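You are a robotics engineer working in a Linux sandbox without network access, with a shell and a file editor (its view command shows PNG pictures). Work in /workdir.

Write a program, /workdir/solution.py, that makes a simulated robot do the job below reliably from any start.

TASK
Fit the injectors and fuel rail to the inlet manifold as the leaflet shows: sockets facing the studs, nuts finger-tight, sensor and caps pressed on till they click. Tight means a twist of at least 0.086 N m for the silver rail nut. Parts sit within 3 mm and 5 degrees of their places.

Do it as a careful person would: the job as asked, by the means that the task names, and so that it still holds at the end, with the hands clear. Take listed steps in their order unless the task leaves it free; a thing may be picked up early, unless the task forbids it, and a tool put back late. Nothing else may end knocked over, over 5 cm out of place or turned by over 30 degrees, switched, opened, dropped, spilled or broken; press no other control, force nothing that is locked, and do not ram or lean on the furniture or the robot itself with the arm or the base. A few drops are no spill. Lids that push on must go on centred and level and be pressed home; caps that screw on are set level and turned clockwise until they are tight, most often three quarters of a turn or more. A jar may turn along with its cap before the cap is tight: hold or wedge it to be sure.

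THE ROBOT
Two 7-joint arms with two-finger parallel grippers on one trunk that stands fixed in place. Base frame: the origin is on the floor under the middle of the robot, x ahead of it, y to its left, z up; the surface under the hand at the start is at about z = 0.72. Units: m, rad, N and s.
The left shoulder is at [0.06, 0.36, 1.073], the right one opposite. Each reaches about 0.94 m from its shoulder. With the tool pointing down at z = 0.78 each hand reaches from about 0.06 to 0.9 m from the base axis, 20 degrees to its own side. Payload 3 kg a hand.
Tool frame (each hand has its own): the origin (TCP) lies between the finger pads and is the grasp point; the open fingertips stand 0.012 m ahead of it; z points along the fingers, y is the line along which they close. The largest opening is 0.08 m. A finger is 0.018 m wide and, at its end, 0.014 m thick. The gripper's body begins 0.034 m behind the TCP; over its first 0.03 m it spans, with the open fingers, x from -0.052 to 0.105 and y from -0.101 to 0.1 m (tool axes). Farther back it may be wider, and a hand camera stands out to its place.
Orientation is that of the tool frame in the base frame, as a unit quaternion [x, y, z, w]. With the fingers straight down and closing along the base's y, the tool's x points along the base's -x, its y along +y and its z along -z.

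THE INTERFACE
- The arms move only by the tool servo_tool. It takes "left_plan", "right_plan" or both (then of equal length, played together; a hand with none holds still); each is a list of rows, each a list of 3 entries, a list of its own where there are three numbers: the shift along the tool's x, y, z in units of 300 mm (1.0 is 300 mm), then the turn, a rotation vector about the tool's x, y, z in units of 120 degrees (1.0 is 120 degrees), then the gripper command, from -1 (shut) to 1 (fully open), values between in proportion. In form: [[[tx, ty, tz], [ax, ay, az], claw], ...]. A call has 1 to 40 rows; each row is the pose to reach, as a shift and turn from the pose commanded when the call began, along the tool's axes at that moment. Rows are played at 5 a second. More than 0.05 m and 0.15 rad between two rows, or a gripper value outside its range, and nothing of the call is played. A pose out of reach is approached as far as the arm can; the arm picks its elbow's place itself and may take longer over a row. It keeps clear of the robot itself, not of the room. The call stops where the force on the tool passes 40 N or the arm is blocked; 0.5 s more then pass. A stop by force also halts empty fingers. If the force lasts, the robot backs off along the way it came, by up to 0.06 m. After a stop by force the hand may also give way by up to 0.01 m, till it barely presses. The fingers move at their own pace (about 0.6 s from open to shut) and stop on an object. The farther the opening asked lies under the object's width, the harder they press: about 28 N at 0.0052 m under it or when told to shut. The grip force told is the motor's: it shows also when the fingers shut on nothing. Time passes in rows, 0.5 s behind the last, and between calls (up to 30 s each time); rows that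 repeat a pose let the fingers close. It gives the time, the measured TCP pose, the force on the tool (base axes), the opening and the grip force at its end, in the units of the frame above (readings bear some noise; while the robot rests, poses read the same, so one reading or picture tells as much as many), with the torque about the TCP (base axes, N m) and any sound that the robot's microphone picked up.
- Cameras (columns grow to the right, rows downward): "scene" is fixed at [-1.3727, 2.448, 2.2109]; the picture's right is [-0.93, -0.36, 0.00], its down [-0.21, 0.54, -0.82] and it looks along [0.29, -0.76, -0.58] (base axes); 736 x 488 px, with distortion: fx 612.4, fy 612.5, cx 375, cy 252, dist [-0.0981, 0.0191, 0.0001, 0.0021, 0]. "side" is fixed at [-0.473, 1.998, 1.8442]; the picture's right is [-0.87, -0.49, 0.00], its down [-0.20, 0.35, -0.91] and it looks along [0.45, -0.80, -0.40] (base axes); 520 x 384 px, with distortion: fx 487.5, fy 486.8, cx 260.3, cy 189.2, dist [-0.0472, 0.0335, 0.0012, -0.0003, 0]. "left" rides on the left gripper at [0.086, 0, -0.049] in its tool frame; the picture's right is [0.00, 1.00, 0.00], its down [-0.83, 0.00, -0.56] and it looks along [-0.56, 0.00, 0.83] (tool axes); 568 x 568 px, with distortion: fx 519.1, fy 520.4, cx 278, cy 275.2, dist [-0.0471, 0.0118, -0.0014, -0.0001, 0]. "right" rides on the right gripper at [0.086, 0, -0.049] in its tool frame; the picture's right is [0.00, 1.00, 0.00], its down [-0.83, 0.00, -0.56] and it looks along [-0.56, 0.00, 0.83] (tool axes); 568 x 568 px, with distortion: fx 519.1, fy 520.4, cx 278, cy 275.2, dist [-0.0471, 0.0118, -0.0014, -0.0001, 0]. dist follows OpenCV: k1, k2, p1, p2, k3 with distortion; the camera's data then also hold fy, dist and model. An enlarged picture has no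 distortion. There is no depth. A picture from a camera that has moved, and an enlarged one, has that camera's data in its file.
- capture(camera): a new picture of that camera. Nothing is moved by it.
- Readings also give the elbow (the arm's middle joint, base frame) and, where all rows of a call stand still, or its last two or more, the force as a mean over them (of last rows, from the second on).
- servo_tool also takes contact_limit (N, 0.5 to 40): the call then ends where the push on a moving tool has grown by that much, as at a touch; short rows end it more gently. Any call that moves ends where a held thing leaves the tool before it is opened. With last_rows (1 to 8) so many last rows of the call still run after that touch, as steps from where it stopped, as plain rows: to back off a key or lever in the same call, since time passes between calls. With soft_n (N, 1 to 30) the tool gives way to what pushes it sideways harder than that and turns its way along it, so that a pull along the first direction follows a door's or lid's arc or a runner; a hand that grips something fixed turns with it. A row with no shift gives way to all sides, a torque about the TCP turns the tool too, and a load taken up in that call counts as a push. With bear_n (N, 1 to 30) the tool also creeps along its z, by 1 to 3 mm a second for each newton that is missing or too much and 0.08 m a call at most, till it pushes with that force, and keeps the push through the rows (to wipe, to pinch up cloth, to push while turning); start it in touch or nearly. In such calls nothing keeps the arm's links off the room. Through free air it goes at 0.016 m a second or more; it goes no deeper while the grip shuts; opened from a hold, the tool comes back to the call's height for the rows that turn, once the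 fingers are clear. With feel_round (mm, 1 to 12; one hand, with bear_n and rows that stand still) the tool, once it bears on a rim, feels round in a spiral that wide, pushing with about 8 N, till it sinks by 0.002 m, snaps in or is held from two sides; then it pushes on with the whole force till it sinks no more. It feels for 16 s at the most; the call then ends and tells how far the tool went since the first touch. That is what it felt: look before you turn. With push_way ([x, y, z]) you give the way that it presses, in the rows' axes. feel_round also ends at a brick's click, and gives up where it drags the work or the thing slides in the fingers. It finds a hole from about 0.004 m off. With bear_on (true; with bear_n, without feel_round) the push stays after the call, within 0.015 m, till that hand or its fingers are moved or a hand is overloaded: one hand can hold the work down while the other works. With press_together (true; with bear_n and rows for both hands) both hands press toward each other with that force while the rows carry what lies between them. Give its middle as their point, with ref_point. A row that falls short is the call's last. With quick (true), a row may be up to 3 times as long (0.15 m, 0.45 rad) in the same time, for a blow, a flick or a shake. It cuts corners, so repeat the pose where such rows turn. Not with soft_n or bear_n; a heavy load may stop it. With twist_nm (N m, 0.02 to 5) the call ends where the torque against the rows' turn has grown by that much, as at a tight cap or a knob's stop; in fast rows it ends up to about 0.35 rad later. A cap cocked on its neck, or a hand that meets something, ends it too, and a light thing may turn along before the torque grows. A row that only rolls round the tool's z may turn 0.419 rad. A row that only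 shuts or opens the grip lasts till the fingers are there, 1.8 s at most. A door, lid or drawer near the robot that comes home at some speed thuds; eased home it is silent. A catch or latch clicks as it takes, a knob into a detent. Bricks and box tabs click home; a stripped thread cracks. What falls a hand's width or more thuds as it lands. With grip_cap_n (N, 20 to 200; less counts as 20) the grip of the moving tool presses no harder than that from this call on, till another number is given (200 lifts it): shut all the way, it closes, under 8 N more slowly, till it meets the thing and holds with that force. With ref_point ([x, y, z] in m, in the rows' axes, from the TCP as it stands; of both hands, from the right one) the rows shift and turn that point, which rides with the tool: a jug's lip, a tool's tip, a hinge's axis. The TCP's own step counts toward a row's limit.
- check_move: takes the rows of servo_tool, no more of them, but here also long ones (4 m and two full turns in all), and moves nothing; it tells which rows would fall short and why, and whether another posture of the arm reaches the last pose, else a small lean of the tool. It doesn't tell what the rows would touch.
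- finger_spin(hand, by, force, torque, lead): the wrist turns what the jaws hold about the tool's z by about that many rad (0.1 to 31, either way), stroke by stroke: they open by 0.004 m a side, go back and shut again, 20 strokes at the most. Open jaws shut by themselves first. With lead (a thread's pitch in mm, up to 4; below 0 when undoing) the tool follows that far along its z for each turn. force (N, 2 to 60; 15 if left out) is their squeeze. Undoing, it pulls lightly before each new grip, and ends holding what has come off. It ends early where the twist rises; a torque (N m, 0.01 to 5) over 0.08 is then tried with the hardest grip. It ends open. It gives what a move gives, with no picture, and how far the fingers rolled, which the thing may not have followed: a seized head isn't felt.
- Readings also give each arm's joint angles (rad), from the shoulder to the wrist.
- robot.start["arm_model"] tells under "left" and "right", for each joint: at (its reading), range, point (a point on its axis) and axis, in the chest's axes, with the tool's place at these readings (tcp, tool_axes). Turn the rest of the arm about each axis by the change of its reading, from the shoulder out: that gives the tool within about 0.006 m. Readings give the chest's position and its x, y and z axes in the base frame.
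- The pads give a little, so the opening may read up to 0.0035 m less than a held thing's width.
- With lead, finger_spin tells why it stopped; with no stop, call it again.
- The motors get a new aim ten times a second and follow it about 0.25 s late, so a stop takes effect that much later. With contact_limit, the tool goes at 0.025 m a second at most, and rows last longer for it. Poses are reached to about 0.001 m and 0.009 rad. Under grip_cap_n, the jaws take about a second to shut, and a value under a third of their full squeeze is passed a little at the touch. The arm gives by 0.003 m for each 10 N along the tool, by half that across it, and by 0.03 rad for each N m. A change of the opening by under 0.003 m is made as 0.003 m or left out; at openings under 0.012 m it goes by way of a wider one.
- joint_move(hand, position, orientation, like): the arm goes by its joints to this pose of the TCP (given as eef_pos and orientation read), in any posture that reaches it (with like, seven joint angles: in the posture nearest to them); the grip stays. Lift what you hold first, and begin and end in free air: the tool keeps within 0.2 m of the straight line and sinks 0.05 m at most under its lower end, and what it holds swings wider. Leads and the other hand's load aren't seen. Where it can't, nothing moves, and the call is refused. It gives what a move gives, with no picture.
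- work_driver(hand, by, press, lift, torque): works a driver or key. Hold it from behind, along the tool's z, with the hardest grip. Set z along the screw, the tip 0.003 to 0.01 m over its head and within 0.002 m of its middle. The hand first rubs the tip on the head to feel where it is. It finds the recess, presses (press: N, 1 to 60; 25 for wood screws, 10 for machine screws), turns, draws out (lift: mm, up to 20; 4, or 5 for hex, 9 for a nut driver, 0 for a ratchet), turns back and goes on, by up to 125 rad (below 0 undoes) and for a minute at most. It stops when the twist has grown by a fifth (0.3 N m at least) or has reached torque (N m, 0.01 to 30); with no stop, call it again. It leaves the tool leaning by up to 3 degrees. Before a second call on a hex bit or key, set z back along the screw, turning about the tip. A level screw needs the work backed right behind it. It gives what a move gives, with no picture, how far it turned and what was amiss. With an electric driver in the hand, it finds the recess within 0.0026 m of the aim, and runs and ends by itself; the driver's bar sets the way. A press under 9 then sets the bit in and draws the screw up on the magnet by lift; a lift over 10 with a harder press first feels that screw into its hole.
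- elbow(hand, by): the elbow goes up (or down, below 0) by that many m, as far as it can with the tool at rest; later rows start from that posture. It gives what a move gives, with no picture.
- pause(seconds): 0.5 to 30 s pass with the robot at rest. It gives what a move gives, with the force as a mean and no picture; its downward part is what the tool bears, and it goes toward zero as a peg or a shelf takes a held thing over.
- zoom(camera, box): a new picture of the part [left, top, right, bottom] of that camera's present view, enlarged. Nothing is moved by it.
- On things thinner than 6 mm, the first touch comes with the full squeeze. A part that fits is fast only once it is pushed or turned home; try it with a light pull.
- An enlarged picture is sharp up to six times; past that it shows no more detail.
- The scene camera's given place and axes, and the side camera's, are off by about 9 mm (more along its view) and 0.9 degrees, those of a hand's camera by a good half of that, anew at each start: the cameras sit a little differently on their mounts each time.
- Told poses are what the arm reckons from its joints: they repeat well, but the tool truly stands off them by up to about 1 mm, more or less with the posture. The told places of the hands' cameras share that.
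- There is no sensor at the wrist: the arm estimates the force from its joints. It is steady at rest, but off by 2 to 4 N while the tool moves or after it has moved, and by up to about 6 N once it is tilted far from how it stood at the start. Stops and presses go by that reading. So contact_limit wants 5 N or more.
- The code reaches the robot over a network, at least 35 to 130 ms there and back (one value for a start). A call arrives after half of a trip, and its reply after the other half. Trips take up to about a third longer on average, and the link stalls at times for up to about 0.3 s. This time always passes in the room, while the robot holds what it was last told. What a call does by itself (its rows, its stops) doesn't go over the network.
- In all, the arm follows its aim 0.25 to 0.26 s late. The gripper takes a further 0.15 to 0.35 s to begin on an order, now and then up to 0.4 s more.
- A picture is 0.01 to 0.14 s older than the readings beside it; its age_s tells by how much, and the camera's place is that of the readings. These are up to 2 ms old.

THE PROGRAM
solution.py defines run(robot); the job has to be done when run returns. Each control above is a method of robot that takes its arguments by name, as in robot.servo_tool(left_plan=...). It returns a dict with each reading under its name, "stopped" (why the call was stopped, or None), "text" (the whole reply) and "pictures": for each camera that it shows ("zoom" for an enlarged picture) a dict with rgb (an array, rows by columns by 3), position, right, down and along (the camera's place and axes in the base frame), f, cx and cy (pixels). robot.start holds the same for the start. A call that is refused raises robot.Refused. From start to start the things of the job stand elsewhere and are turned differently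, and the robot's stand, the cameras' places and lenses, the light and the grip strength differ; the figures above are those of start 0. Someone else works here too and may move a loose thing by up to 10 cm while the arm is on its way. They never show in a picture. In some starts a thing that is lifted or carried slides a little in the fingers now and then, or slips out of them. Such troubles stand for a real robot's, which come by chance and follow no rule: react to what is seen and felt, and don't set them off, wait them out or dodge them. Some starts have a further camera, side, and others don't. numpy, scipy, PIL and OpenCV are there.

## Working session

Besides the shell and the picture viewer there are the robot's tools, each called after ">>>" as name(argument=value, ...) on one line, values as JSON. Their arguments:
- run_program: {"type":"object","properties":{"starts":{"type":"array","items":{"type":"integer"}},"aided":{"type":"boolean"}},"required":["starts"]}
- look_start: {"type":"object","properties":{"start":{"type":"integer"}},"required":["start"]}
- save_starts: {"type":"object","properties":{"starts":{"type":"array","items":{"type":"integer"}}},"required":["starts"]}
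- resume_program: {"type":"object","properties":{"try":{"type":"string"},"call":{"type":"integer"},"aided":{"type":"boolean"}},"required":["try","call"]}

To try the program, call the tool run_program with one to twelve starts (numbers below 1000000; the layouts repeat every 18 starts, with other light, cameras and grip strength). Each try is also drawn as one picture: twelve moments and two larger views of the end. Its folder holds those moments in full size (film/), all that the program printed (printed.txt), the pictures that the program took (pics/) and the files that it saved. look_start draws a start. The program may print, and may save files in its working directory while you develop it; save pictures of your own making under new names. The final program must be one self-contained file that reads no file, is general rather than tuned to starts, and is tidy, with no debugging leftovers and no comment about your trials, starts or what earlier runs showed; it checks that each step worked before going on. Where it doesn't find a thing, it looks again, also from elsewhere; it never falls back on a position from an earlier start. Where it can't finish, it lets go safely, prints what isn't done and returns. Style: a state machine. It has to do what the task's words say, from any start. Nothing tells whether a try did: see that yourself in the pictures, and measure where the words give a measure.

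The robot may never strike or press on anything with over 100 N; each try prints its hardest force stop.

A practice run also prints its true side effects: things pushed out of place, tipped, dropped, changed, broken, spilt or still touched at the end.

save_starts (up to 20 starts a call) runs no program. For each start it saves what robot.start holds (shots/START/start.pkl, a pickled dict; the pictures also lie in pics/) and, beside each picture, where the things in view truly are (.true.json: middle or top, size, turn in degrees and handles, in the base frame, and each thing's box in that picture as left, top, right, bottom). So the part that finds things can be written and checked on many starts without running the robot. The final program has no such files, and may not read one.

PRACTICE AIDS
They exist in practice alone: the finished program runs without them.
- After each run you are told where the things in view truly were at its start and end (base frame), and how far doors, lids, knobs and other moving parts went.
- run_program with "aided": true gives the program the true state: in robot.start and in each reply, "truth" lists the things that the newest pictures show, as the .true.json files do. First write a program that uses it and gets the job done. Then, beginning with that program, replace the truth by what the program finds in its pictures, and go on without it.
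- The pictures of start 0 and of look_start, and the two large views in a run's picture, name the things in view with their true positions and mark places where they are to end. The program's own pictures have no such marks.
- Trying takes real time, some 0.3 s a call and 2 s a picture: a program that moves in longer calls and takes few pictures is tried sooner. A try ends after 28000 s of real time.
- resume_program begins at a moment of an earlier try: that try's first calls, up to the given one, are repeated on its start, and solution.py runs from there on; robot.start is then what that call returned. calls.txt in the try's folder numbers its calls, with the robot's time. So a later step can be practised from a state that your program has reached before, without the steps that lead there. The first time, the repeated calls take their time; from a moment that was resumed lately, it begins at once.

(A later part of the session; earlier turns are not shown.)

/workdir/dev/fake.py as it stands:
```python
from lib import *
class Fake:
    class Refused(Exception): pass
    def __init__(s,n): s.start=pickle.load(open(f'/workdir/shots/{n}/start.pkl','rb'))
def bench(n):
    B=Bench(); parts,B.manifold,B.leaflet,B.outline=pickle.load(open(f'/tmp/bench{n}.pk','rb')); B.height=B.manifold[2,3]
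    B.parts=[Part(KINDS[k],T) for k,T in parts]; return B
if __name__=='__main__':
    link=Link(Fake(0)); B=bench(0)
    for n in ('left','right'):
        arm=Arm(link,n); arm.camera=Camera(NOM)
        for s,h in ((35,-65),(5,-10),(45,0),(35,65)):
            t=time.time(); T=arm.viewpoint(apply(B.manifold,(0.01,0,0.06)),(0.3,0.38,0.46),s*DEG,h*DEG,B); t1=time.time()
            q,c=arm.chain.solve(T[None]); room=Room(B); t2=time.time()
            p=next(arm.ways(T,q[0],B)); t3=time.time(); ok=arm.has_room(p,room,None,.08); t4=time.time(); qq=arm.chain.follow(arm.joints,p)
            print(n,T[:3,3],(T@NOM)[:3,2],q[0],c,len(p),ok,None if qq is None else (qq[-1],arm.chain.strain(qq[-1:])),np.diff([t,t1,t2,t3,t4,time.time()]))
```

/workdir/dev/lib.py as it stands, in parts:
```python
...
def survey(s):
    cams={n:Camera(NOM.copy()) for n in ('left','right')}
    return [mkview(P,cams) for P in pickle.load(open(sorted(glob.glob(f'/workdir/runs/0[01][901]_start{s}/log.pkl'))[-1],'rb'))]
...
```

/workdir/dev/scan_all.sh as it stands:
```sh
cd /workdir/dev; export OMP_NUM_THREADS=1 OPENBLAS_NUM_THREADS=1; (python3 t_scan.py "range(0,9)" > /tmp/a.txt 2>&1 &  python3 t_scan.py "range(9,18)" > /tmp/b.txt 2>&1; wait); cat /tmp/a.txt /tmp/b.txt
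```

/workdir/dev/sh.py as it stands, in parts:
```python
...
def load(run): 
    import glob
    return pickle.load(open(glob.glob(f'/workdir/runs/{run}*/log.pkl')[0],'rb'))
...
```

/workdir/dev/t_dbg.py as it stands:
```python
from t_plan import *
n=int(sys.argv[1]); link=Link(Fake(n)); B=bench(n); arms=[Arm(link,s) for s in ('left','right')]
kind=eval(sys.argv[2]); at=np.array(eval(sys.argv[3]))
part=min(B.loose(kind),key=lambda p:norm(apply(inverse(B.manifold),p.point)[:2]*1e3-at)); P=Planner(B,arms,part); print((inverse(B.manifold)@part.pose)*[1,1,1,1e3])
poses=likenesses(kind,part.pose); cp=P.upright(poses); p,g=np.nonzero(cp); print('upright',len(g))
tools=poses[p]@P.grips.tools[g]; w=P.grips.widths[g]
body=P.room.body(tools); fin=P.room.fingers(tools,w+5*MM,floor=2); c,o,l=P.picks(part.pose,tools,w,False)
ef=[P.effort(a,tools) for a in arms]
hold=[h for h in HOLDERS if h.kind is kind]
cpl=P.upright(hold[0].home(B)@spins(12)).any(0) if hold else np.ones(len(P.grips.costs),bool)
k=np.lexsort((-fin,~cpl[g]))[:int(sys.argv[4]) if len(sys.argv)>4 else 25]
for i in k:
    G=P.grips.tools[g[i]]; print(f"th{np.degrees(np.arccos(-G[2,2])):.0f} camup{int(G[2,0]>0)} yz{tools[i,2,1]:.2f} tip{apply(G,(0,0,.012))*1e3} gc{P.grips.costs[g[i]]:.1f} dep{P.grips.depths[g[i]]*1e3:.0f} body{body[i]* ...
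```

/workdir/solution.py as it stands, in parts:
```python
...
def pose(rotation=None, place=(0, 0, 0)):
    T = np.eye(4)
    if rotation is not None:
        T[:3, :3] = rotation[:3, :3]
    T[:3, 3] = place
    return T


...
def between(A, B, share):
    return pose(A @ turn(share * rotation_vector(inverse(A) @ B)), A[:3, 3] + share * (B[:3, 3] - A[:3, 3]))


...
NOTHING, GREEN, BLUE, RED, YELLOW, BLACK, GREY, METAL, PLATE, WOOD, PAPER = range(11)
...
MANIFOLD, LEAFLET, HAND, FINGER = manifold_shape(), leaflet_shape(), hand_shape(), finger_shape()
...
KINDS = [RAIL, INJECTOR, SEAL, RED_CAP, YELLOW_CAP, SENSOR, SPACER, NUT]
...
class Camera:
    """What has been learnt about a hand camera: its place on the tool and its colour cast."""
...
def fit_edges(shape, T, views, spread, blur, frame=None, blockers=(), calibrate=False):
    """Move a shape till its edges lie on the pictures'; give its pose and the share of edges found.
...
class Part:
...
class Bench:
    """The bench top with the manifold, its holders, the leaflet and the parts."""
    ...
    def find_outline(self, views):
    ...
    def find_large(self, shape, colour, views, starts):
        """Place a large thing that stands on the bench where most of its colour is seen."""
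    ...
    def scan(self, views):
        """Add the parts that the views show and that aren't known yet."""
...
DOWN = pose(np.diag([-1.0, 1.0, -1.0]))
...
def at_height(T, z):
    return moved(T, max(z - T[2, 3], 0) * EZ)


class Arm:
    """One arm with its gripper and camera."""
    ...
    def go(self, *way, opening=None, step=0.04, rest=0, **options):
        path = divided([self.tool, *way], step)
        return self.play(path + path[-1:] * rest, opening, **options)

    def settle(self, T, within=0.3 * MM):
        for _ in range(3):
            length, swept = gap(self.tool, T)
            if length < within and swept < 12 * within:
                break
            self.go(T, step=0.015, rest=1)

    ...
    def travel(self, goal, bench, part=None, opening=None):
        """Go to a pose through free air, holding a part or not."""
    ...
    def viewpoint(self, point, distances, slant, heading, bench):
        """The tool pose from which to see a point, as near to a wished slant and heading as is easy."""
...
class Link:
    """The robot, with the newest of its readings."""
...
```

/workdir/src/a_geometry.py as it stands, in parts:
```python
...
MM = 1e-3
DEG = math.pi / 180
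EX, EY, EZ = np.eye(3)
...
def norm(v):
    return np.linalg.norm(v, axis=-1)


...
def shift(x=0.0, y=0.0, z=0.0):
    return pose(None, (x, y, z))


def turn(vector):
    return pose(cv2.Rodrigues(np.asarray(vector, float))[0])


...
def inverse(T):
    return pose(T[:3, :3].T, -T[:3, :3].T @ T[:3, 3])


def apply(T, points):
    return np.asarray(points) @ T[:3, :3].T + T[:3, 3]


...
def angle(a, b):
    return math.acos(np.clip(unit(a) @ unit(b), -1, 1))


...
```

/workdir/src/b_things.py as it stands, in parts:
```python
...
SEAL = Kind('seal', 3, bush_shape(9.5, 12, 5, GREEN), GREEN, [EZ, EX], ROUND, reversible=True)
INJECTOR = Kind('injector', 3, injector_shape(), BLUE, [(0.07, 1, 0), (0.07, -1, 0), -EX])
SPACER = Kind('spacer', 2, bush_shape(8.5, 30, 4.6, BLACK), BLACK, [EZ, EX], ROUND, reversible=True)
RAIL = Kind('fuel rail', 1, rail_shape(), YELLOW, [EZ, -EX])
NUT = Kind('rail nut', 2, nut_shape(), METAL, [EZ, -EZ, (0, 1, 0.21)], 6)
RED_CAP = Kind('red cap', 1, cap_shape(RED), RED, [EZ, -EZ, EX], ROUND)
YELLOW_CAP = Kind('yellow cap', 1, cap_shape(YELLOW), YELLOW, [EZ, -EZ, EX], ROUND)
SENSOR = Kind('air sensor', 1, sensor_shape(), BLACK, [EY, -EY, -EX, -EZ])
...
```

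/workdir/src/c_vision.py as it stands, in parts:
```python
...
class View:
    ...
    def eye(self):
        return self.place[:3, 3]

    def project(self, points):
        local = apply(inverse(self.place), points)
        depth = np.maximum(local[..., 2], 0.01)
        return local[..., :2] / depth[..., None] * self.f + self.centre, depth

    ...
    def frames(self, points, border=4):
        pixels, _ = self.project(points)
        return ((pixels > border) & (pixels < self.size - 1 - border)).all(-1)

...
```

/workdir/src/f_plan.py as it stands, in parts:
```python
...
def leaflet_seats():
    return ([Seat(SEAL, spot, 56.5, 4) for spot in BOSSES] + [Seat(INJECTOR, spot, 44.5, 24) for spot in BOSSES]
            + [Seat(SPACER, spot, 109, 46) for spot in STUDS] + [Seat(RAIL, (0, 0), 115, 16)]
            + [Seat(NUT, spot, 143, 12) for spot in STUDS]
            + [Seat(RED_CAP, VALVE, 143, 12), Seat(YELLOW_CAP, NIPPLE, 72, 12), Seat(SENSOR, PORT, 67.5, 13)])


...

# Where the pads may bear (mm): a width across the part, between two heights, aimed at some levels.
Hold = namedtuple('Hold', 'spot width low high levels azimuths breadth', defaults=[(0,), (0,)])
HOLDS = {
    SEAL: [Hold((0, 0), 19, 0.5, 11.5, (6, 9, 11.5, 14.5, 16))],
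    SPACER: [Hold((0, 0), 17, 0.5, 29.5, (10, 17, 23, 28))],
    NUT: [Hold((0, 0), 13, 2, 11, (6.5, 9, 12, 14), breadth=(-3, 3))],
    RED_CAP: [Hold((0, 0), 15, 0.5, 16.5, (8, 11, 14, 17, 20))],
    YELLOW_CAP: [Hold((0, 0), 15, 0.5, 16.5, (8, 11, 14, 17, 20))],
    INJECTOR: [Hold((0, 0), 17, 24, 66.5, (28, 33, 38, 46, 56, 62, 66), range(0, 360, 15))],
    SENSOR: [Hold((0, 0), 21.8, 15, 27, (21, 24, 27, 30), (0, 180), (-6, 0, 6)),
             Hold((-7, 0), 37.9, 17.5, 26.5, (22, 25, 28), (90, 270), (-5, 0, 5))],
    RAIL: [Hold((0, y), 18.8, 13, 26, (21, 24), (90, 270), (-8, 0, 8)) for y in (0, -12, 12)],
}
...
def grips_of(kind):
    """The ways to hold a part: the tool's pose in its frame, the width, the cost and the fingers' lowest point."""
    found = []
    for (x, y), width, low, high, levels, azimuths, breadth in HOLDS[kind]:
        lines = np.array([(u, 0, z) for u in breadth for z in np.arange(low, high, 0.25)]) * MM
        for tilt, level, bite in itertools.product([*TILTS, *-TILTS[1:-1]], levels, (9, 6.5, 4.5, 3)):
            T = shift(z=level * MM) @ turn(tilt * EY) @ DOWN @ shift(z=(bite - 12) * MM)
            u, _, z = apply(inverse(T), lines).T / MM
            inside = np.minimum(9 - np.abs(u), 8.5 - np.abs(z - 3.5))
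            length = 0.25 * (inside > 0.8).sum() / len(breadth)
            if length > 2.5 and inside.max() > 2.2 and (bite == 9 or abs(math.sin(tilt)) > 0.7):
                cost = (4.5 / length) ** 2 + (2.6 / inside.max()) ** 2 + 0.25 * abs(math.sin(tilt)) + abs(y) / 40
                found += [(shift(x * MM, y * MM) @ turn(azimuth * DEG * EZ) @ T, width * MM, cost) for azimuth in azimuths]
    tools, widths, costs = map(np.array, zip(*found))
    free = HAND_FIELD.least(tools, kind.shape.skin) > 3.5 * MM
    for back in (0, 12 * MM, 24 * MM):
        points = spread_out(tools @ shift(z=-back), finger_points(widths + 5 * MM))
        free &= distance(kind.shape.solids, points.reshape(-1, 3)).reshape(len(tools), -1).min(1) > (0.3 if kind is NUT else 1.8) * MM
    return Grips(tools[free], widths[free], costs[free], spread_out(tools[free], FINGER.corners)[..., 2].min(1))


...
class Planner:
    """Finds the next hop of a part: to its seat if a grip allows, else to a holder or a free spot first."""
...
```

```bash
cd /workdir && python3 - <<'E'
p='src/f_plan.py'; s=open(p).read()
s=s.replace("""Hold = namedtuple('Hold', 'spot width low high levels azimuths breadth', defaults=[(0,), (0,)])
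""","""Hold = namedtuple('Hold', 'spot width low high levels azimuths breadth toll', defaults=[(0,), (0,), 0])
ACROSS = [middle + by for middle in (90, 270) for by in (-45, -30, -20, -12, -6, 0, 6, 12, 20, 30, 45)] + [0, 180]
""")
s=s.replace("""    INJECTOR: [Hold((0, 0), 17, 24, 66.5, (28, 33, 38, 46, 56, 62, 66), range(0, 360, 15))],
""","""    INJECTOR: [Hold((0, 0), 17, 24, 66.5, (28, 33, 38), ACROSS), Hold((0, 0), 17, 24, 66.5, (56, 62), (0, 180)),
               Hold((-6.75, 0), 30.5, 51, 61.5, (56, 59), (90, 270)),
               Hold((0, 0), 9.1, 2, 24, (13,), ACROSS, toll=2), Hold((0, 0), 11.4, 67, 78, (77,), ACROSS, toll=2)],
""")
s=s.replace("""    RAIL: [Hold((0, y), 18.8, 13, 26, (21, 24), (90, 270), (-8, 0, 8)) for y in (0, -12, 12)],""","""    RAIL: [Hold((0, y), 18.8, 13, 26, (21, 24), (90, 270), (-8, 0, 8), abs(y) / 40) for y in (0, -12, 12)],""")
s=s.replace("azimuths, breadth in HOLDS","azimuths, breadth, toll in HOLDS").replace("+ abs(y) / 40\n","+ toll\n")
open(p,'w').write(s)
E
(python3 dev/t_plan.py "range(0,9)" q > /tmp/p1.txt 2>&1 &  python3 dev/t_plan.py "range(9,18)" q > /tmp/p2.txt 2>&1; wait); cat /tmp/p1.txt /tmp/p2.txt
```

```text
fuel rail 49 0.3; injector 4656 2.9; seal 351 0.1; red cap 362 0.0; yellow cap 362 0.0; air sensor 1016 0.2; spacer 296 0.1; rail nut 282 0.1; 
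== start 0 [0.63 0.13]
  injector [-96.  95.   9.] 0.5s NONE
  injector [ 49. 158.   9.] 0.4s NONE
  rail nut [ 182. -206.    7.] 0.6s r spot[0.46 0.  ] c6.2 th24 pick24 tip6 m14 yaw135 | r SEAT c1.4 th0 pick0 tip3 m14 yaw15
  air sens [149. 359.  11.] 1.5s l spot[ 0.46 -0.02] c11.3 th90 pick0 tip22 m14 yaw90 | l holder(35, 405) c6.7 th63 pick27 tip24 m14 yaw120 | l SEAT c1.6 th0 pick0 tip18 m14 yaw-180
== start 1 [ 0.58 -0.02]
  injector [168. 158.   9.] 0.4s NONE
== start 2 [0.68 0.08]
  air sens [-58. 339.  11.] 1.2s l spot[0.44 0.  ] c10.5 th80 pick10 tip21 m14 yaw-0 | l holder(35, 405) c6.3 th63 pick27 tip24 m14 yaw120 | l SEAT c1.6 th0 pick0 tip18 m14 yaw-180
== start 3 [0.58 0.08]
  rail nut [  86. -173.    6.] 0.6s r spot[0.43 0.  ] c6.5 th12 pick12 tip5 m14 yaw-0 | l SEAT c1.5 th0 pick0 tip3 m14 yaw0
  air sens [-44. 199.  11.] 1.7s l spot[0.41 0.01] c10.9 th105 pick15 tip26 m14 yaw45 | l holder(35, 405) c6.5 th63 pick27 tip24 m14 yaw60 | l SEAT c1.6 th0 pick0 tip18 m14 yaw-180
== start 4 [0.58 0.18]
  injector [-136.    7.    9.] 0.4s NONE
  injector [ -4. 149.   9.] 0.7s NONE
== start 5 [ 0.68 -0.02]
  injector [232. 341.   8.] 0.7s NONE
== start 6 [0.63 0.08]
== start 7 [0.63 0.03]
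  injector [ 18. 152.   9.] 0.5s NONE
== start 8 [0.58 0.08]
  injector [220. 285.   8.] 2.8s l spot[0.37 0.08] c9.7 th80 pick10 tip37 m14 yaw-49 | l holder(35, 215) c5.1 th80 pick11 tip55 m14 yaw150 | l SEAT c0.7 th12 pick12 tip53 m14 yaw0
fuel rail 49 0.3; injector 4656 3.0; seal 351 0.1; red cap 362 0.0; yellow cap 362 0.0; air sensor 1016 0.2; spacer 296 0.1; rail nut 282 0.1; 
== start 9 [ 0.63 -0.07]
  injector [ 26. 161.   9.] 0.5s NONE
  air sens [156. 221.  11.] 2.0s l spot[ 0.48 -0.12] c10.9 th90 pick0 tip22 m14 yaw-0 | l holder(35, 405) c6.8 th63 pick27 tip24 m14 yaw60 | l SEAT c1.6 th0 pick0 tip18 m14 yaw-180
== start 10 [0.58 0.03]
  injector [ 18. 146.   9.] 0.5s NONE
  injector [-24. 249.   8.] 6.6s r spot[0.48 0.21] c11.1 th90 pick2 tip28 m8 yaw41 | l holder(35, 215) c5.9 th80 pick11 tip55 m14 yaw150 | l SEAT c0.7 th12 pick12 tip53 m14 yaw0
== start 11 [0.58 0.13]
  injector [25. 55. 41.] 0.7s NONE
  no injector
  rail nut [-93.  29.   7.] 0.8s r spot[0.43 0.  ] c7.1 th24 pick24 tip6 m14 yaw-45 | r SEAT c1.5 th0 pick0 tip3 m14 yaw15
== start 12 [0.63 0.13]
  seal     [123.  56.   6.] 0.7s NONE
  injector [-126.   58.    9.] 0.4s NONE
  injector [ 39. 144.  12.] 2.3s l spot[ 0.46 -0.03] c15.2 th80 pick14 tip37 m8 yaw-93 | l holder(35, 215) c5.3 th80 pick11 tip55 m14 yaw150 | l SEAT c0.6 th0 pick0 tip47 m14 yaw0
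  rail nut [  90. -179.    6.] 0.7s r spot[ 0.46 -0.08] c7.1 th12 pick12 tip5 m14 yaw-0 | l SEAT c1.3 th0 pick0 tip3 m14 yaw-60
  air sens [-56. 198.  10.] 2.0s l spot[ 0.44 -0.12] c12.7 th90 pick0 tip25 m14 yaw-0 | l holder(35, 405) c6.3 th63 pick27 tip24 m14 yaw120 | l SEAT c1.6 th0 pick0 tip18 m14 yaw-180
== start 13 [0.58 0.13]
  injector [-98.   6.   9.] 3.0s l spot[ 0.35 -0.08] c11.0 th90 pick4 tip28 m14 yaw-4 | l holder(35, 270) c5.3 th80 pick11 tip58 m14 yaw150 | l SEAT c0.6 th12 pick12 tip47 m14 yaw0
  air sens [-18. 266.  11.] 2.5s l spot[ 0.45 -0.11] c11.8 th90 pick0 tip22 m8 yaw-45 | l holder(35, 405) c6.5 th63 pick27 tip24 m14 yaw90 | l SEAT c1.7 th0 pick0 tip18 m14 yaw-180
== start 14 [0.63 0.13]
  seal     [257. 321.   6.] 1.6s l spot[ 0.46 -0.16] c8.0 th36 pick36 tip9 m14 yaw180 | l SEAT c3.1 th0 pick0 tip7 m14 yaw0
  injector [-128.  -40.    8.] 2.9s l spot[ 0.43 -0.04] c10.3 th90 pick4 tip33 m14 yaw-49 | l holder(35, 215) c4.8 th80 pick11 tip55 m14 yaw150 | l SEAT c0.6 th0 pick0 tip47 m14 yaw0
  injector [ 27. 147.   9.] 0.6s NONE
  air sens [173. 428.  11.] 2.3s l spot[ 0.48 -0.12] c11.0 th90 pick0 tip22 m14 yaw-0 | l holder(35, 405) c6.9 th63 pick27 tip24 m14 yaw90 | l SEAT c1.6 th0 pick0 tip18 m14 yaw-180
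== start 15 [ 0.63 -0.17]
  injector [150.  73.   9.] 2.6s r spot[ 0.48 -0.  ] c10.3 th80 pick10 tip32 m14 yaw176 | r holder(35, 215) c5.0 th80 pick11 tip55 m14 yaw150 | r SEAT c0.5 th0 pick0 tip47 m14 yaw-0
  air sens [117. 338.  10.] 1.8s l spot[ 0.47 -0.01] c11.2 th105 pick15 tip26 m14 yaw-45 | r holder(35, 405) c7.0 th63 pick27 tip24 m14 yaw180 | l SEAT c1.7 th0 pick0 tip18 m14 yaw180
== start 16 [0.63 0.08]
== start 17 [ 0.58 -0.02]
  injector [10. 27. 14.] 0.6s NONE
  injector [136. 137.   9.] 0.4s NONE
  rail nut [180. -94.   7.] 0.6s r spot[0.43 0.  ] c6.5 th12 pick12 tip5 m14 yaw-0 | l SEAT c1.5 th0 pick0 tip3 m14 yaw0
```

```bash
cd /workdir && sed -i 's/k=np.lexsort((-fin,~cpl\[g\]))/k=np.argsort(-np.minimum(fin-1.2e-3,(body-3.5e-3)\/2))/' dev/t_dbg.py; python3 dev/t_dbg.py 0 INJECTOR "(-96,95)" 6; python3 dev/t_dbg.py 0 INJECTOR "(49,158)" 6;  python3 dev/t_dbg.py 1 INJECTOR "(168,158)" 6; python3 dev/t_dbg.py 4 INJECTOR "(-136,7)" 6; python3 dev/t_dbg.py 5 INJECTOR "(232,341)" 6
```

```text
[[  -0.94    0.07   -0.32  -78.97]
 [  -0.32    0.02    0.95   44.3 ]
 [   0.07    1.      0.      8.75]
 [   0.      0.      0.   1000.  ]]
upright 375
th90 camup0 yz-0.28 tip[-1.03 -2.82 38.  ] gc1.1 dep27 body8.5 fin-2.0 cinf eff1.3,0.1 placeFalse
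th90 camup1 yz0.28 tip[-1.03 -2.82 38.  ] gc1.1 dep28 body11.5 fin-2.0 cinf eff0.5,0.4 placeFalse
th48 camup0 yz0.07 tip[-0.   -2.23 74.99] gc3.9 dep68 body10.7 fin-2.1 cinf eff0.2,inf placeTrue
th90 camup0 yz-0.28 tip[-1.03 -2.82 33.  ] gc1.1 dep22 body5.8 fin-2.2 cinf eff1.2,0.2 placeFalse
th90 camup1 yz0.28 tip[-1.03 -2.82 33.  ] gc1.1 dep23 body9.7 fin-2.2 cinf eff0.5,0.4 placeFalse
th70 camup0 yz0.07 tip[-6.75 -4.23 57.46] gc0.7 dep49 body-4.0 fin-2.5 cinf eff0.4,inf placeFalse
[[  -0.03    0.      1.     -4.38]
 [   1.     -0.07    0.03  156.19]
 [   0.07    1.      0.      9.16]
 [   0.      0.      0.   1000.  ]]
upright 442
th90 camup0 yz-0.14 tip[-0.62 -2.93 13.  ] gc3.1 dep3 body1.5 fin-1.5 cinf eff0.1,inf placeFalse
th90 camup1 yz0.14 tip[-0.62 -2.93 13.  ] gc3.1 dep3 body1.5 fin-1.5 cinf eff0.5,inf placeFalse
th90 camup0 yz-0.14 tip[-0.62 -2.93 33.  ] gc1.1 dep23 body1.5 fin-2.0 cinf eff0.1,inf placeFalse
th90 camup1 yz0.14 tip[-0.62 -2.93 33.  ] gc1.1 dep23 body1.5 fin-2.0 cinf eff0.4,inf placeFalse
th90 camup0 yz-0.14 tip[-0.62 -2.93 38.  ] gc1.1 dep28 body1.5 fin-2.0 cinf eff0.1,inf placeFalse
th90 camup1 yz0.14 tip[-0.62 -2.93 38.  ] gc1.1 dep28 body1.5 fin-2.0 cinf eff0.4,inf placeFalse
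[[   0.75   -0.05    0.66  132.49]
 [   0.66   -0.05   -0.75  198.33]
 [   0.07    1.     -0.      8.68]
 [   0.      0.      0.   1000.  ]]
upright 365
th105 camup0 yz-0.14 tip[-0.6  -2.83 28.78] gc0.8 dep7 body1.0 fin0.1 cinf eff0.1,inf placeFalse
th105 camup1 yz0.14 tip[-0.6  -2.83 28.78] gc0.8 dep7 body1.0 fin0.1 cinf eff0.7,inf placeFalse
th105 camup1 yz0.14 tip[-0.6  -2.83 33.78] gc0.7 dep12 body-0.2 fin0.1 cinf eff0.7,inf placeFalse
th105 camup0 yz-0.14 tip[-0.6  -2.83 33.78] gc0.7 dep12 body-0.2 fin0.1 cinf eff0.1,inf placeFalse
th90 camup0 yz-0.14 tip[-0.62 -2.93 13.  ] gc3.1 dep3 body-0.4 fin5.6 cinf eff0.0,inf placeFalse
th90 camup1 yz0.14 tip[-0.62 -2.93 13.  ] gc3.1 dep3 body-0.4 fin5.6 cinf eff0.7,inf placeFalse
[[   1.     -0.07    0.03 -137.32]
 [   0.03   -0.     -1.     60.27]
 [   0.07    1.      0.      8.8 ]
 [   0.      0.      0.   1000.  ]]
upright 383
th90 camup1 yz-0.07 tip[-6.75 -3.   59.  ] gc1.2 dep48 body3.3 fin6.2 cinf eff0.9,0.1 placeFalse
th90 camup0 yz0.07 tip[-6.75 -3.   59.  ] gc1.2 dep48 body3.3 fin6.2 cinf eff0.7,0.5 placeFalse
th90 camup0 yz0.07 tip[-6.75 -4.5  59.  ] gc0.8 dep48 body3.3 fin3.2 cinf eff0.7,0.5 placeFalse
th90 camup1 yz-0.07 tip[-6.75 -4.5  59.  ] gc0.8 dep48 body3.3 fin3.2 cinf eff0.9,0.1 placeFalse
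th80 camup1 yz-0.07 tip[-6.75 -2.95 55.48] gc0.9 dep47 body2.0 fin3.2 cinf eff0.6,0.3 placeTrue
th80 camup1 yz-0.07 tip[-6.75 -4.43 55.22] gc0.7 dep46 body2.0 fin0.3 cinf eff0.6,0.3 placeTrue
[[   0.88   -0.06    0.48  206.49]
 [   0.48   -0.03   -0.88  387.59]
 [   0.07    1.      0.      8.14]
 [   0.      0.      0.   1000.  ]]
upright 313
th90 camup0 yz-0.03 tip[-0.31 -2.98 13.  ] gc3.1 dep3 body30.0 fin9.0 c0.2 effinf,inf placeFalse
th90 camup1 yz0.03 tip[-0.31 -2.98 13.  ] gc3.1 dep3 body30.0 fin9.0 c0.2 effinf,inf placeFalse
th90 camup0 yz-0.03 tip[-0.31 -2.98 38.  ] gc1.1 dep28 body30.0 fin8.7 c0.2 effinf,inf placeFalse
th90 camup1 yz0.03 tip[-0.31 -2.98 38.  ] gc1.1 dep28 body23.7 fin8.7 c0.2 effinf,inf placeFalse
th90 camup0 yz-0.03 tip[-0.31 -2.98 33.  ] gc1.1 dep23 body30.0 fin8.7 c0.2 effinf,inf placeFalse
th90 camup1 yz0.03 tip[-0.31 -2.98 33.  ] gc1.1 dep23 body28.6 fin8.7 c0.2 effinf,inf placeFalse
```

```bash
cd /workdir && python3 - <<'E'
p='src/f_plan.py'; s=open(p).read()
a=s.index("# Where the pads may bear"); b=s.index("TILTS =")
s=s[:a]+'''# Where the pads may bear (mm): across a width, between two heights on the z of a frame in the part.
Hold = namedtuple('Hold', 'width low high levels azimuths breadth toll frame', defaults=[(0,), (0,), 0, np.eye(4)])
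ACROSS = [middle + by for middle in (90, 270) for by in (-45, -30, -20, -12, -6, 0, 6, 12, 20, 30, 45)] + [0, 180]
HOLDS = {
    SEAL: [Hold(19, 0.5, 11.5, (6, 9, 11.5, 14.5, 16))],
    SPACER: [Hold(17, 0.5, 29.5, (10, 17, 23, 28))],
    NUT: [Hold(13, 2, 11, (6.5, 9, 12, 14), breadth=(-3, 3))],
    RED_CAP: [Hold(15, 0.5, 16.5, (8, 11, 14, 17, 20))],
    YELLOW_CAP: [Hold(15, 0.5, 16.5, (8, 11, 14, 17, 20))],
    INJECTOR: [Hold(17, 24, 66.5, (28, 33, 38), ACROSS), Hold(17, 24, 66.5, (56, 62), (0, 180)),
               Hold(30.5, 51, 61.5, (56, 59), (90, 270), frame=shift(-6.75 * MM)),
               Hold(9.1, 2, 24, (13,), ACROSS, toll=2), Hold(11.4, 67, 78, (77,), ACROSS, toll=2),
               Hold(11.8, 9, 21, (17, 20, 23), (90, 270), (-5, 0, 5), 1, shift(z=56.2 * MM) @ turn(-90 * DEG * EY))],
    SENSOR: [Hold(21.8, 15, 27, (21, 24, 27, 30), (0, 180), (-6, 0, 6)),
             Hold(37.9, 17.5, 26.5, (22, 25, 28), (90, 270), (-5, 0, 5), frame=shift(-7 * MM))],
    RAIL: [Hold(18.8, 13, 26, (21, 24), (90, 270), (-8, 0, 8), abs(y) / 40, shift(y=y * MM)) for y in (0, -12, 12)],
}
'''+s[b:]
s=s.replace("for (x, y), width, low, high, levels, azimuths, breadth, toll in","for width, low, high, levels, azimuths, breadth, toll, frame in")
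s=s.replace("(shift(x * MM, y * MM) @ turn(azimuth * DEG * EZ) @ T,","(frame @ turn(azimuth * DEG * EZ) @ T,")
s=s.replace("""(bite == 9 or abs(math.sin(tilt)) > 0.7)""","""(bite == 9 or abs(math.sin(tilt)) > 0.7)""")
s=s.replace("(9, 6.5, 4.5, 3))","(9, 6.5, 4.5, 3, *[0] * (len(breadth) > 2)))")
open(p,'w').write(s)
E
(python3 dev/t_plan.py "range(0,9)" q > /tmp/p1.txt 2>&1 &  python3 dev/t_plan.py "range(9,18)" q > /tmp/p2.txt 2>&1; wait); cat /tmp/p1.txt /tmp/p2.txt | grep -v "air sens\|rail nut"; python3 dev/t_dbg.py 12 SEAL "(123,56)" 6
```

```text
== start 0 [0.63 0.13]
  injector [-96.  95.   9.] 0.8s NONE
  injector [ 49. 158.   9.] 2.4s l spot[0.4  0.04] c13.7 th90 pick11 tip56 m14 yaw-139 | l holder(35, 215) c4.8 th80 pick11 tip55 m14 yaw150 | l SEAT c0.6 th0 pick0 tip47 m14 yaw0
== start 1 [ 0.58 -0.02]
  injector [168. 158.   9.] 2.8s l spot[0.4  0.01] c12.3 th90 pick11 tip56 m14 yaw-4 | l holder(35, 215) c5.4 th80 pick11 tip55 m14 yaw150 | r SEAT c0.7 th0 pick0 tip47 m14 yaw-0
== start 2 [0.68 0.08]
== start 3 [0.58 0.08]
== start 4 [0.58 0.18]
  injector [-136.    7.    9.] 2.2s l spot[ 0.4  -0.07] c10.3 th90 pick11 tip56 m14 yaw-4 | l holder(35, 215) c4.9 th80 pick11 tip55 m14 yaw150 | l SEAT c0.6 th12 pick12 tip47 m14 yaw-0
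  injector [ -4. 149.   9.] 2.1s l spot[ 0.45 -0.12] c10.9 th90 pick11 tip56 m14 yaw-94 | l holder(35, 215) c5.3 th80 pick11 tip55 m14 yaw150 | l SEAT c0.7 th12 pick12 tip53 m14 yaw-0
== start 5 [ 0.68 -0.02]
  injector [232. 341.   8.] 0.9s NONE
== start 6 [0.63 0.08]
== start 7 [0.63 0.03]
  injector [ 18. 152.   9.] 2.2s l spot[ 0.45 -0.12] c11.4 th90 pick11 tip56 m14 yaw-94 | l holder(35, 215) c5.7 th80 pick11 tip55 m14 yaw150 | l SEAT c0.7 th0 pick0 tip47 m14 yaw0
== start 8 [0.58 0.08]
  injector [220. 285.   8.] 2.9s l spot[0.37 0.08] c9.7 th80 pick10 tip37 m14 yaw-49 | l holder(35, 215) c5.1 th80 pick11 tip55 m14 yaw150 | l SEAT c0.7 th12 pick12 tip53 m14 yaw0
== start 9 [ 0.63 -0.07]
  injector [ 26. 161.   9.] 0.7s NONE
== start 10 [0.58 0.03]
  injector [ 18. 146.   9.] 3.6s l spot[0.44 0.03] c11.3 th90 pick11 tip56 m14 yaw-49 | l holder(35, 270) c5.7 th80 pick11 tip58 m14 yaw150 | l SEAT c0.6 th12 pick12 tip47 m14 yaw0
  injector [-24. 249.   8.] 7.6s r spot[0.48 0.21] c11.1 th90 pick2 tip28 m8 yaw41 | l holder(35, 215) c5.9 th80 pick11 tip55 m14 yaw150 | l SEAT c0.7 th12 pick12 tip53 m14 yaw0
== start 11 [0.58 0.13]
  injector [25. 55. 41.] 0.9s NONE
  no injector
== start 12 [0.63 0.13]
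  seal     [123.  56.   6.] 0.7s NONE
  injector [-126.   58.    9.] 2.3s l spot[ 0.46 -0.03] c10.6 th90 pick11 tip56 m14 yaw-4 | l holder(35, 215) c5.3 th80 pick11 tip55 m14 yaw150 | l SEAT c0.6 th12 pick12 tip47 m14 yaw0
  injector [ 39. 144.  12.] 2.1s l spot[ 0.46 -0.03] c15.2 th80 pick14 tip37 m8 yaw-93 | l holder(35, 215) c5.3 th80 pick11 tip55 m14 yaw150 | l SEAT c0.6 th0 pick0 tip47 m14 yaw0
== start 13 [0.58 0.13]
  injector [-98.   6.   9.] 3.1s l spot[ 0.35 -0.08] c11.0 th90 pick4 tip28 m14 yaw-4 | l holder(35, 270) c5.3 th80 pick11 tip58 m14 yaw150 | l SEAT c0.6 th12 pick12 tip47 m14 yaw0
== start 14 [0.63 0.13]
  seal     [257. 321.   6.] 1.5s l spot[ 0.46 -0.16] c8.0 th36 pick36 tip9 m14 yaw180 | l SEAT c3.1 th0 pick0 tip7 m14 yaw0
  injector [-128.  -40.    8.] 3.0s l spot[ 0.43 -0.04] c10.3 th90 pick4 tip33 m14 yaw-49 | l holder(35, 215) c4.8 th80 pick11 tip55 m14 yaw150 | l SEAT c0.6 th0 pick0 tip47 m14 yaw0
  injector [ 27. 147.   9.] 2.1s l spot[ 0.51 -0.08] c11.2 th90 pick4 tip56 m14 yaw-94 | l holder(35, 215) c5.3 th80 pick11 tip55 m14 yaw150 | l SEAT c0.6 th0 pick0 tip47 m14 yaw0
== start 15 [ 0.63 -0.17]
  injector [150.  73.   9.] 2.7s r spot[ 0.48 -0.  ] c10.3 th80 pick10 tip32 m14 yaw176 | r holder(35, 215) c5.0 th80 pick11 tip55 m14 yaw150 | r SEAT c0.5 th0 pick0 tip47 m14 yaw-0
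== start 16 [0.63 0.08]
== start 17 [ 0.58 -0.02]
  injector [10. 27. 14.] 0.6s NONE
  injector [136. 137.   9.] 2.4s l spot[0.37 0.12] c15.1 th90 pick26 tip56 m5 yaw41 | r holder(35, 215) c5.3 th80 pick11 tip55 m14 yaw150 | r SEAT c0.7 th0 pick0 tip47 m14 yaw0
[[   0.79   -0.62    0.    123.05]
 [   0.62    0.79   -0.     55.98]
 [  -0.      0.      1.      0.14]
 [   0.      0.      0.   1000.  ]]
upright 528
th12 camup1 yz-0.00 tip[-1.87  0.    7.2 ] gc1.8 dep5 body-2.5 fin3.2 cinf eff0.0,inf placeTrue
th12 camup1 yz-0.00 tip[-1.87  0.    5.7 ] gc1.0 dep4 body-2.5 fin1.7 cinf eff0.0,inf placeTrue
th12 camup1 yz-0.00 tip[-1.87  0.    2.7 ] gc0.4 dep1 body-2.5 fin-0.7 cinf eff0.0,inf placeTrue
th12 camup1 yz-0.00 tip[-1.87  0.    5.7 ] gc1.0 dep4 body-2.5 fin1.7 cinf eff0.0,inf placeTrue
th12 camup1 yz-0.00 tip[-1.87  0.    2.7 ] gc0.4 dep1 body-2.5 fin-1.1 cinf eff0.0,inf placeTrue
th12 camup1 yz-0.00 tip[-1.87  0.    7.2 ] gc1.8 dep5 body-2.5 fin3.2 cinf eff0.0,inf placeTrue
```

```bash
cd /workdir && cat dev/t_crop.py; cat > dev/t_hard.py <<'E'
from fake import *
ims=[]
for n,at in ((0,(-96,95,9)),(9,(26,161,9)),(11,(25,55,41)),(12,(123,56,6)),(17,(10,27,14)),(5,(232,341,8))):
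    B=bench(n); V=survey(n); p=apply(B.manifold,np.array(at)*MM); print(n,(inverse(B.manifold)@B.leaflet)[:2,3]*1e3,np.degrees(np.arctan2(B.leaflet[1,0],B.leaflet[0,0])))
    V=[v for v in V if v.frames(p,40)]; V.sort(key=lambda v:angle(v.eye-p,EZ)+norm(v.eye-p))
    v=V[0]; c,d=v.project(p); h=int(0.11*v.f/d); M=np.array([[200/h,0,200-c[0]*200/h],[0,200/h,200-c[1]*200/h]])
    ims.append(cv2.warpAffine(v.rgb.astype(np.uint8),M,(400,400),flags=cv2.INTER_CUBIC))
cv2.imwrite('/tmp/m.png',np.vstack([np.hstack(ims[:3]),np.hstack(ims[3:])])[...,::-1])
E
python3 dev/t_hard.py
```

```text
from lib import *
ims=[]
for s,name in [(0,'fuel injector'),(0,'rail spacer'),(1,'air sensor'),(3,'air sensor'),(7,'fuel injector'),(10,'air sensor'),(16,'rail spacer'),(11,'fuel injector'),(4,'silver rail nut'),(14,'fuel injector')]:
    V=survey(s)
    for v in V: v.tones
    t=[t for v in V for t in v.truth if t['name']==name][0]; c=np.array(t['centre'])
    vs=sorted([v for v in V if v.shows(c,border=30)],key=lambda v:norm(v.eye-c))
    for v in (vs[0],vs[-1]):
        uv,d=v.project(c); h=int((0.05 if 'inj' in name else 0.03)*v.f/d); g=(np.stack(np.meshgrid(np.linspace(-h,h,160),np.linspace(-h,h,160)),-1)+uv).astype(np.float32)
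        ims.append(cv2.remap(v.rgb,g,None,1).astype(np.uint8)); tones=cv2.remap(v.tones,g,None,1)
        ims.append((np.dstack([likeness(tones,BLACK),likeness(tones,METAL),likeness(tones,BLUE)])*127+127).astype(np.uint8))
        ims.append(np.clip(np.dstack([tones[...,1]]*3)*400+128,0,255).astype(np.uint8))
grid(ims,12,160)
0 [215.07 110.22] 4.2415584845597865
9 [230.45 -72.37] -8.124970571041407
11 [201.13   3.47] 5.786540661629447
12 [ 178.35 -104.06] 5.3159976787943455
17 [238.06 -67.91] -0.3019481056997273
5 [189.86  28.58] 0.7724910885348333
```

View /tmp/m.png

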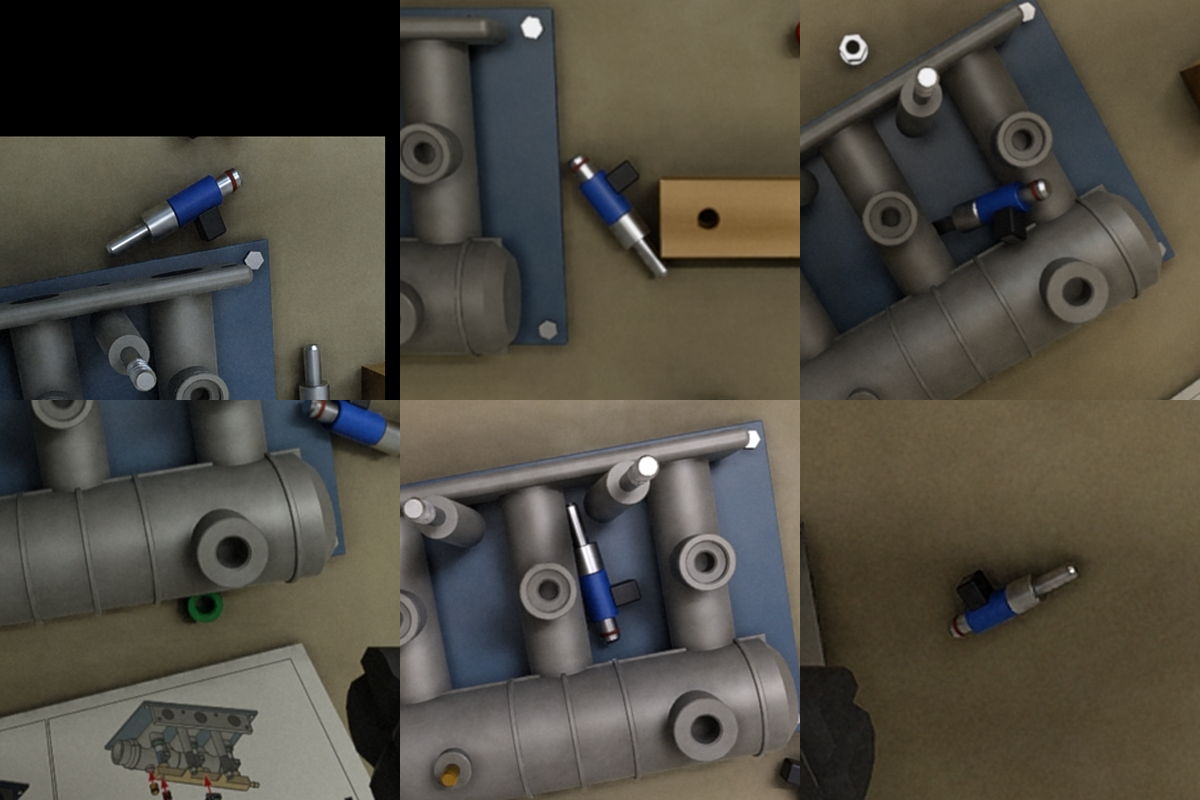

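```bash
cd /workdir
mkdir -p cache && cp /tmp/bench*.pk /tmp/cal*.pk cache/ && cat > src/g_job.py <<'E'
# ---------------------------------------------------------------------------------------------
# The job
# ---------------------------------------------------------------------------------------------

SWEEP = [(0.46, 0.14, 0.42), (0.67, 0.14, 0.3), (0.67, 0.47, 0.3), (0.46, 0.47, 0.42)]     # x, y and pitch


class Job:
    """The state machine. Each state is a method that gives the next state."""

    def __init__(self, robot):
        self.link = Link(robot)
        self.arms = [Arm(self.link, name) for name in ('left', 'right')]
        self.bench = Bench()
        self.seats = leaflet_seats()
        self.views = []

    def park(self, arm):
        arm.travel(pose(DOWN, (0.42, 0.47 * arm.side, 1.08)), self.bench)

    def survey(self):
        bench = self.bench
        for arm in self.arms:
            for x, y, pitch in SWEEP:
                arm.go(pose(DOWN @ turn(pitch * EY), (x, y * arm.side, 1.12)), rest=1)
                self.views.append(arm.look())
        bench.find_outline(self.views)
        bench.manifold = bench.find_large(MANIFOLD, PLATE, self.views, [0.02])
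        bench.leaflet = bench.find_large(LEAFLET, PAPER, self.views, [0.05, 0.12, 0.2])
        return self.calibrate

    def calibrate(self):
        bench, found = self.bench, []
        for arm in self.arms:
            views = []
            for slant, heading in ((35, -65), (5, -10), (45, 0), (35, 65)):
                tool = arm.viewpoint(apply(bench.manifold, (0.01, 0, 0.06)), (0.3, 0.38, 0.46), slant * DEG, heading * DEG, bench)
                if tool is not None:
                    arm.travel(tool, bench)
                    views.append(arm.look())
            T, share = fit_edges(MANIFOLD, bench.manifold, views, (10, 10, 3, 0.01, 0.01, 3), 8 * MM, calibrate=True)
            print(arm.name, share, T[:3, 3])
            found.append(T)
            self.views += views
            self.park(arm)
        bench.manifold = between(*found, 0.5)
        bench.height = bench.manifold[2, 3] + 0.5 * MM
        bench.scan(self.views)
        return None
E
cat > dev/x_log.py <<'E'


import pickle,time,os
np.set_printoptions(precision=2,suppress=True,linewidth=200)
LOG=[]; TXT=open('texts.txt','w'); TAG=['']; NCALL=[0]; TRUTH={}
_call=Link.call
def call(self,control,**a):
    r=_call(self,control,**a); NCALL[0]+=1
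    txt='\n'.join(l for l in r['text'].split('\n') if not l.startswith(('chest','truth')) and '_elbow' not in l and 'joints allow' not in l)
    TXT.write(f"--- {NCALL[0]} {TAG[0]} {control} {({k:(len(v) if k.endswith('plan') else v) for k,v in a.items()})}\n{txt[:1500]}\n"); TXT.flush()
    self.last=r
    return r
Link.call=call
_look=Arm.look
def look(self,*a,**k):
    v=_look(self,*a,**k); r=self.link.last
    LOG.append(dict(picture=dict(r['pictures']['zoom']),arm=self.name,tag=TAG[0],tool=v.tool,mount=self.camera.mount,opening=self.opening,truth=r.get('truth'),n=NCALL[0]))
    v.n=len(LOG)-1; v.truth=r.get('truth')
    return v
Arm.look=look
def key(robot): return '%.4f_%.3f'%(robot.start['left_eef_pos'][1],robot.start['pictures']['left']['f'])
def prepared(robot):
    job=Job(robot); f=f'/workdir/cache/job_{key(robot)}.pk'; B=job.bench
    if os.path.exists(f):
        parts,B.manifold,B.leaflet,B.outline,B.height,cams=pickle.load(open(f,'rb'))
        B.parts=[Part(KINDS[k],T) for k,T in parts]
        for arm,(m,c,t) in zip(job.arms,cams): arm.camera=Camera(m); arm.camera.cast=c; arm.told_mount=t; job.park(arm)
    else:
        job.survey(); job.calibrate()
        pickle.dump(([(KINDS.index(p.kind),p.pose) for p in B.parts],B.manifold,B.leaflet,B.outline,B.height,[(a.camera.mount,a.camera.cast,a.told_mount) for a in job.arms]),open(f,'wb'))
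    return job
def run(robot):
    try: run2(robot)
    finally: pickle.dump(LOG,open('log.pkl','wb'))
E
cat > dev/x_probe.py <<'E'
def run2(robot):
    job=prepared(robot); B=job.bench; arm=job.arms[0]; M=B.manifold
    R=turn(90*DEG*EZ)@DOWN   # camera toward -y
    first=True; out=[]
    for x,y in [(0,50),(0,80),(0,92),(0,98),(0,102),(0,105),(0,108),(0,-92),(0,-98),(0,-102),(0,-105),(0,-108),(15,60),(19,60),(22,60),(25,60),(28,60),(31,60),(19,95),(22,95),(25,95),(28,95),(-19,60),(-22,60),(-25,60),(-28,60),(-28,0),(-34,0),(-44,0),(-52,0),(-56,0),(-40,18),(-40,22),(-40,26),(28,0),(40,0),(55,0),(68,0),(76,0),(85,0),(95,0),(104,0),(109,0),(85,16),(85,21),(85,26),(85,36),(55,14),(55,22)]:
        stud=apply(M,np.array([-40,39 if x>=0 else -39,155])*MM)
        at=lambda z: pose(R,stud)@shift(-x*MM,-y*MM,-z*MM)
        if first: arm.travel(at(25),B,opening=0); first=False
        else: arm.go(at_height(arm.tool,at(25)[2,3]),at(25),at(-25),step=0.03)
        arm.settle(at(-27))
        st=arm.go(at(-80),contact_limit=6,step=0.004)
        p=apply(inverse(arm.tool),stud)/MM
        out.append(f"({x},{y}):{p[2]:.1f}"+('' if st else '-'))
    print(' '.join(out))
    arm.go(at(25))
E
cat build.sh; cat > build.sh <<'E'
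#!/bin/sh
cd /workdir; cat src/*.py "$@" > solution.py
E
./build.sh dev/x_log.py dev/x_probe.py
```

```text
#!/bin/sh
cat /workdir/src/*.py "$@" > /workdir/solution.py
```

>>> run_program(starts=[2])

```text
start 2: the program ran to its end; ended at 423 s after 280 calls; force stops 2, the hardest at 40 N; side effects: none; picture: runs/012_start2/film.png
truly, at the start (base frame, m): fuel injector middle [0.78, 0.467, 0.728], turned 173.0 degrees; injector seal middle [0.86, 0.291, 0.726], turned 86.0 degrees; fuel injector middle [0.553, 0.274, 0.728], turned -58.0 degrees; injector seal middle [0.822, 0.401, 0.726], turned 149.0 degrees; fuel injector middle [0.545, 0.17, 0.728], turned -33.0 degrees; rail spacer middle [0.562, 0.067, 0.735], turned 128.0 degrees; rail spacer middle [0.568, -0.011, 0.735], turned -4.0 degrees; fuel rail middle [0.779, -0.155, 0.74], turned -106.0 degrees; silver rail nut middle [0.751, -0.434, 0.725], turned -61.0 degrees; air sensor middle [0.614, 0.426, 0.731], turned 134.0 degrees; yellow vacuum cap middle [0.668, -0.284, 0.728], turned -54.0 degrees; red valve cap middle [0.657, 0.399, 0.728], turned 62.0 degrees
truly, at the end (base frame, m): injector seal middle [0.768, 0.545, 0.726], turned -72.0 degrees; fuel injector middle [0.78, 0.467, 0.728], turned 173.0 degrees; injector seal middle [0.86, 0.291, 0.726], turned 86.0 degrees; fuel injector middle [0.553, 0.274, 0.728], turned -58.0 degrees; injector seal middle [0.822, 0.401, 0.726], turned 149.0 degrees; fuel injector middle [0.545, 0.17, 0.728], turned -33.0 degrees; rail spacer middle [0.562, 0.067, 0.735], turned 128.0 degrees; rail spacer middle [0.568, -0.011, 0.735], turned -4.0 degrees; fuel rail middle [0.779, -0.155, 0.74], turned -106.0 degrees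; silver rail nut middle [0.751, -0.434, 0.725], turned -61.0 degrees; air sensor middle [0.614, 0.426, 0.731], turned 134.0 degrees; yellow vacuum cap middle [0.668, -0.284, 0.728], turned -54.0 degrees; red valve cap middle [0.657, 0.399, 0.728], turned 62.0 degrees; leaflet middle [1.016, 0.036, 0.853], turned -85.0 degrees
left 0.695615987664859 [0.68 0.08 0.72]
right 0.6446928940966647 [0.68 0.08 0.72]
(0,50):-34.2 (0,80):-34.3 (0,92):-34.6 (0,98):-37.0 (0,102):-42.0 (0,105):-62.0 (0,108):-62.0 (0,-92):-34.5 (0,-98):-36.5 (0,-102):-40.8 (0,-105):-48.4 (0,-108):-79.5- (15,60):-34.5 (19,60):-36.1 (22,60):-59.8 (25,60):-80.3- (28,60):-81.0- (31,60):-80.0- (19,95):-47.3 (22,95):-58.4 (25,95):-61.9 (28,95):-61.9 (-19,60):-35.6 (-22,60):-42.5 (-25,60):-80.0- (-28,60):-80.3- (-28,0):-45.1 (-34,0):-45.1 (-44,0):-45.4 (-52,0):-45.0 (-56,0):-79.8- (-40,18):-45.3 (-40,22):-79.8- (-40,26):-80.0- (28,0):-62.7 (40,0):-79.4- (55,0):-77.3 (68,0):-72.1 (76,0):-60.6 (85,0):-53.8 (95,0):-49.1 (104,0):-57.2 (109,0):-65.6 (85,16):-80.4- (85,21):-79.6- (85,26):-79.8- (85,36):-80.6- (55,14):-80.6- (55,22):-79.5-
```

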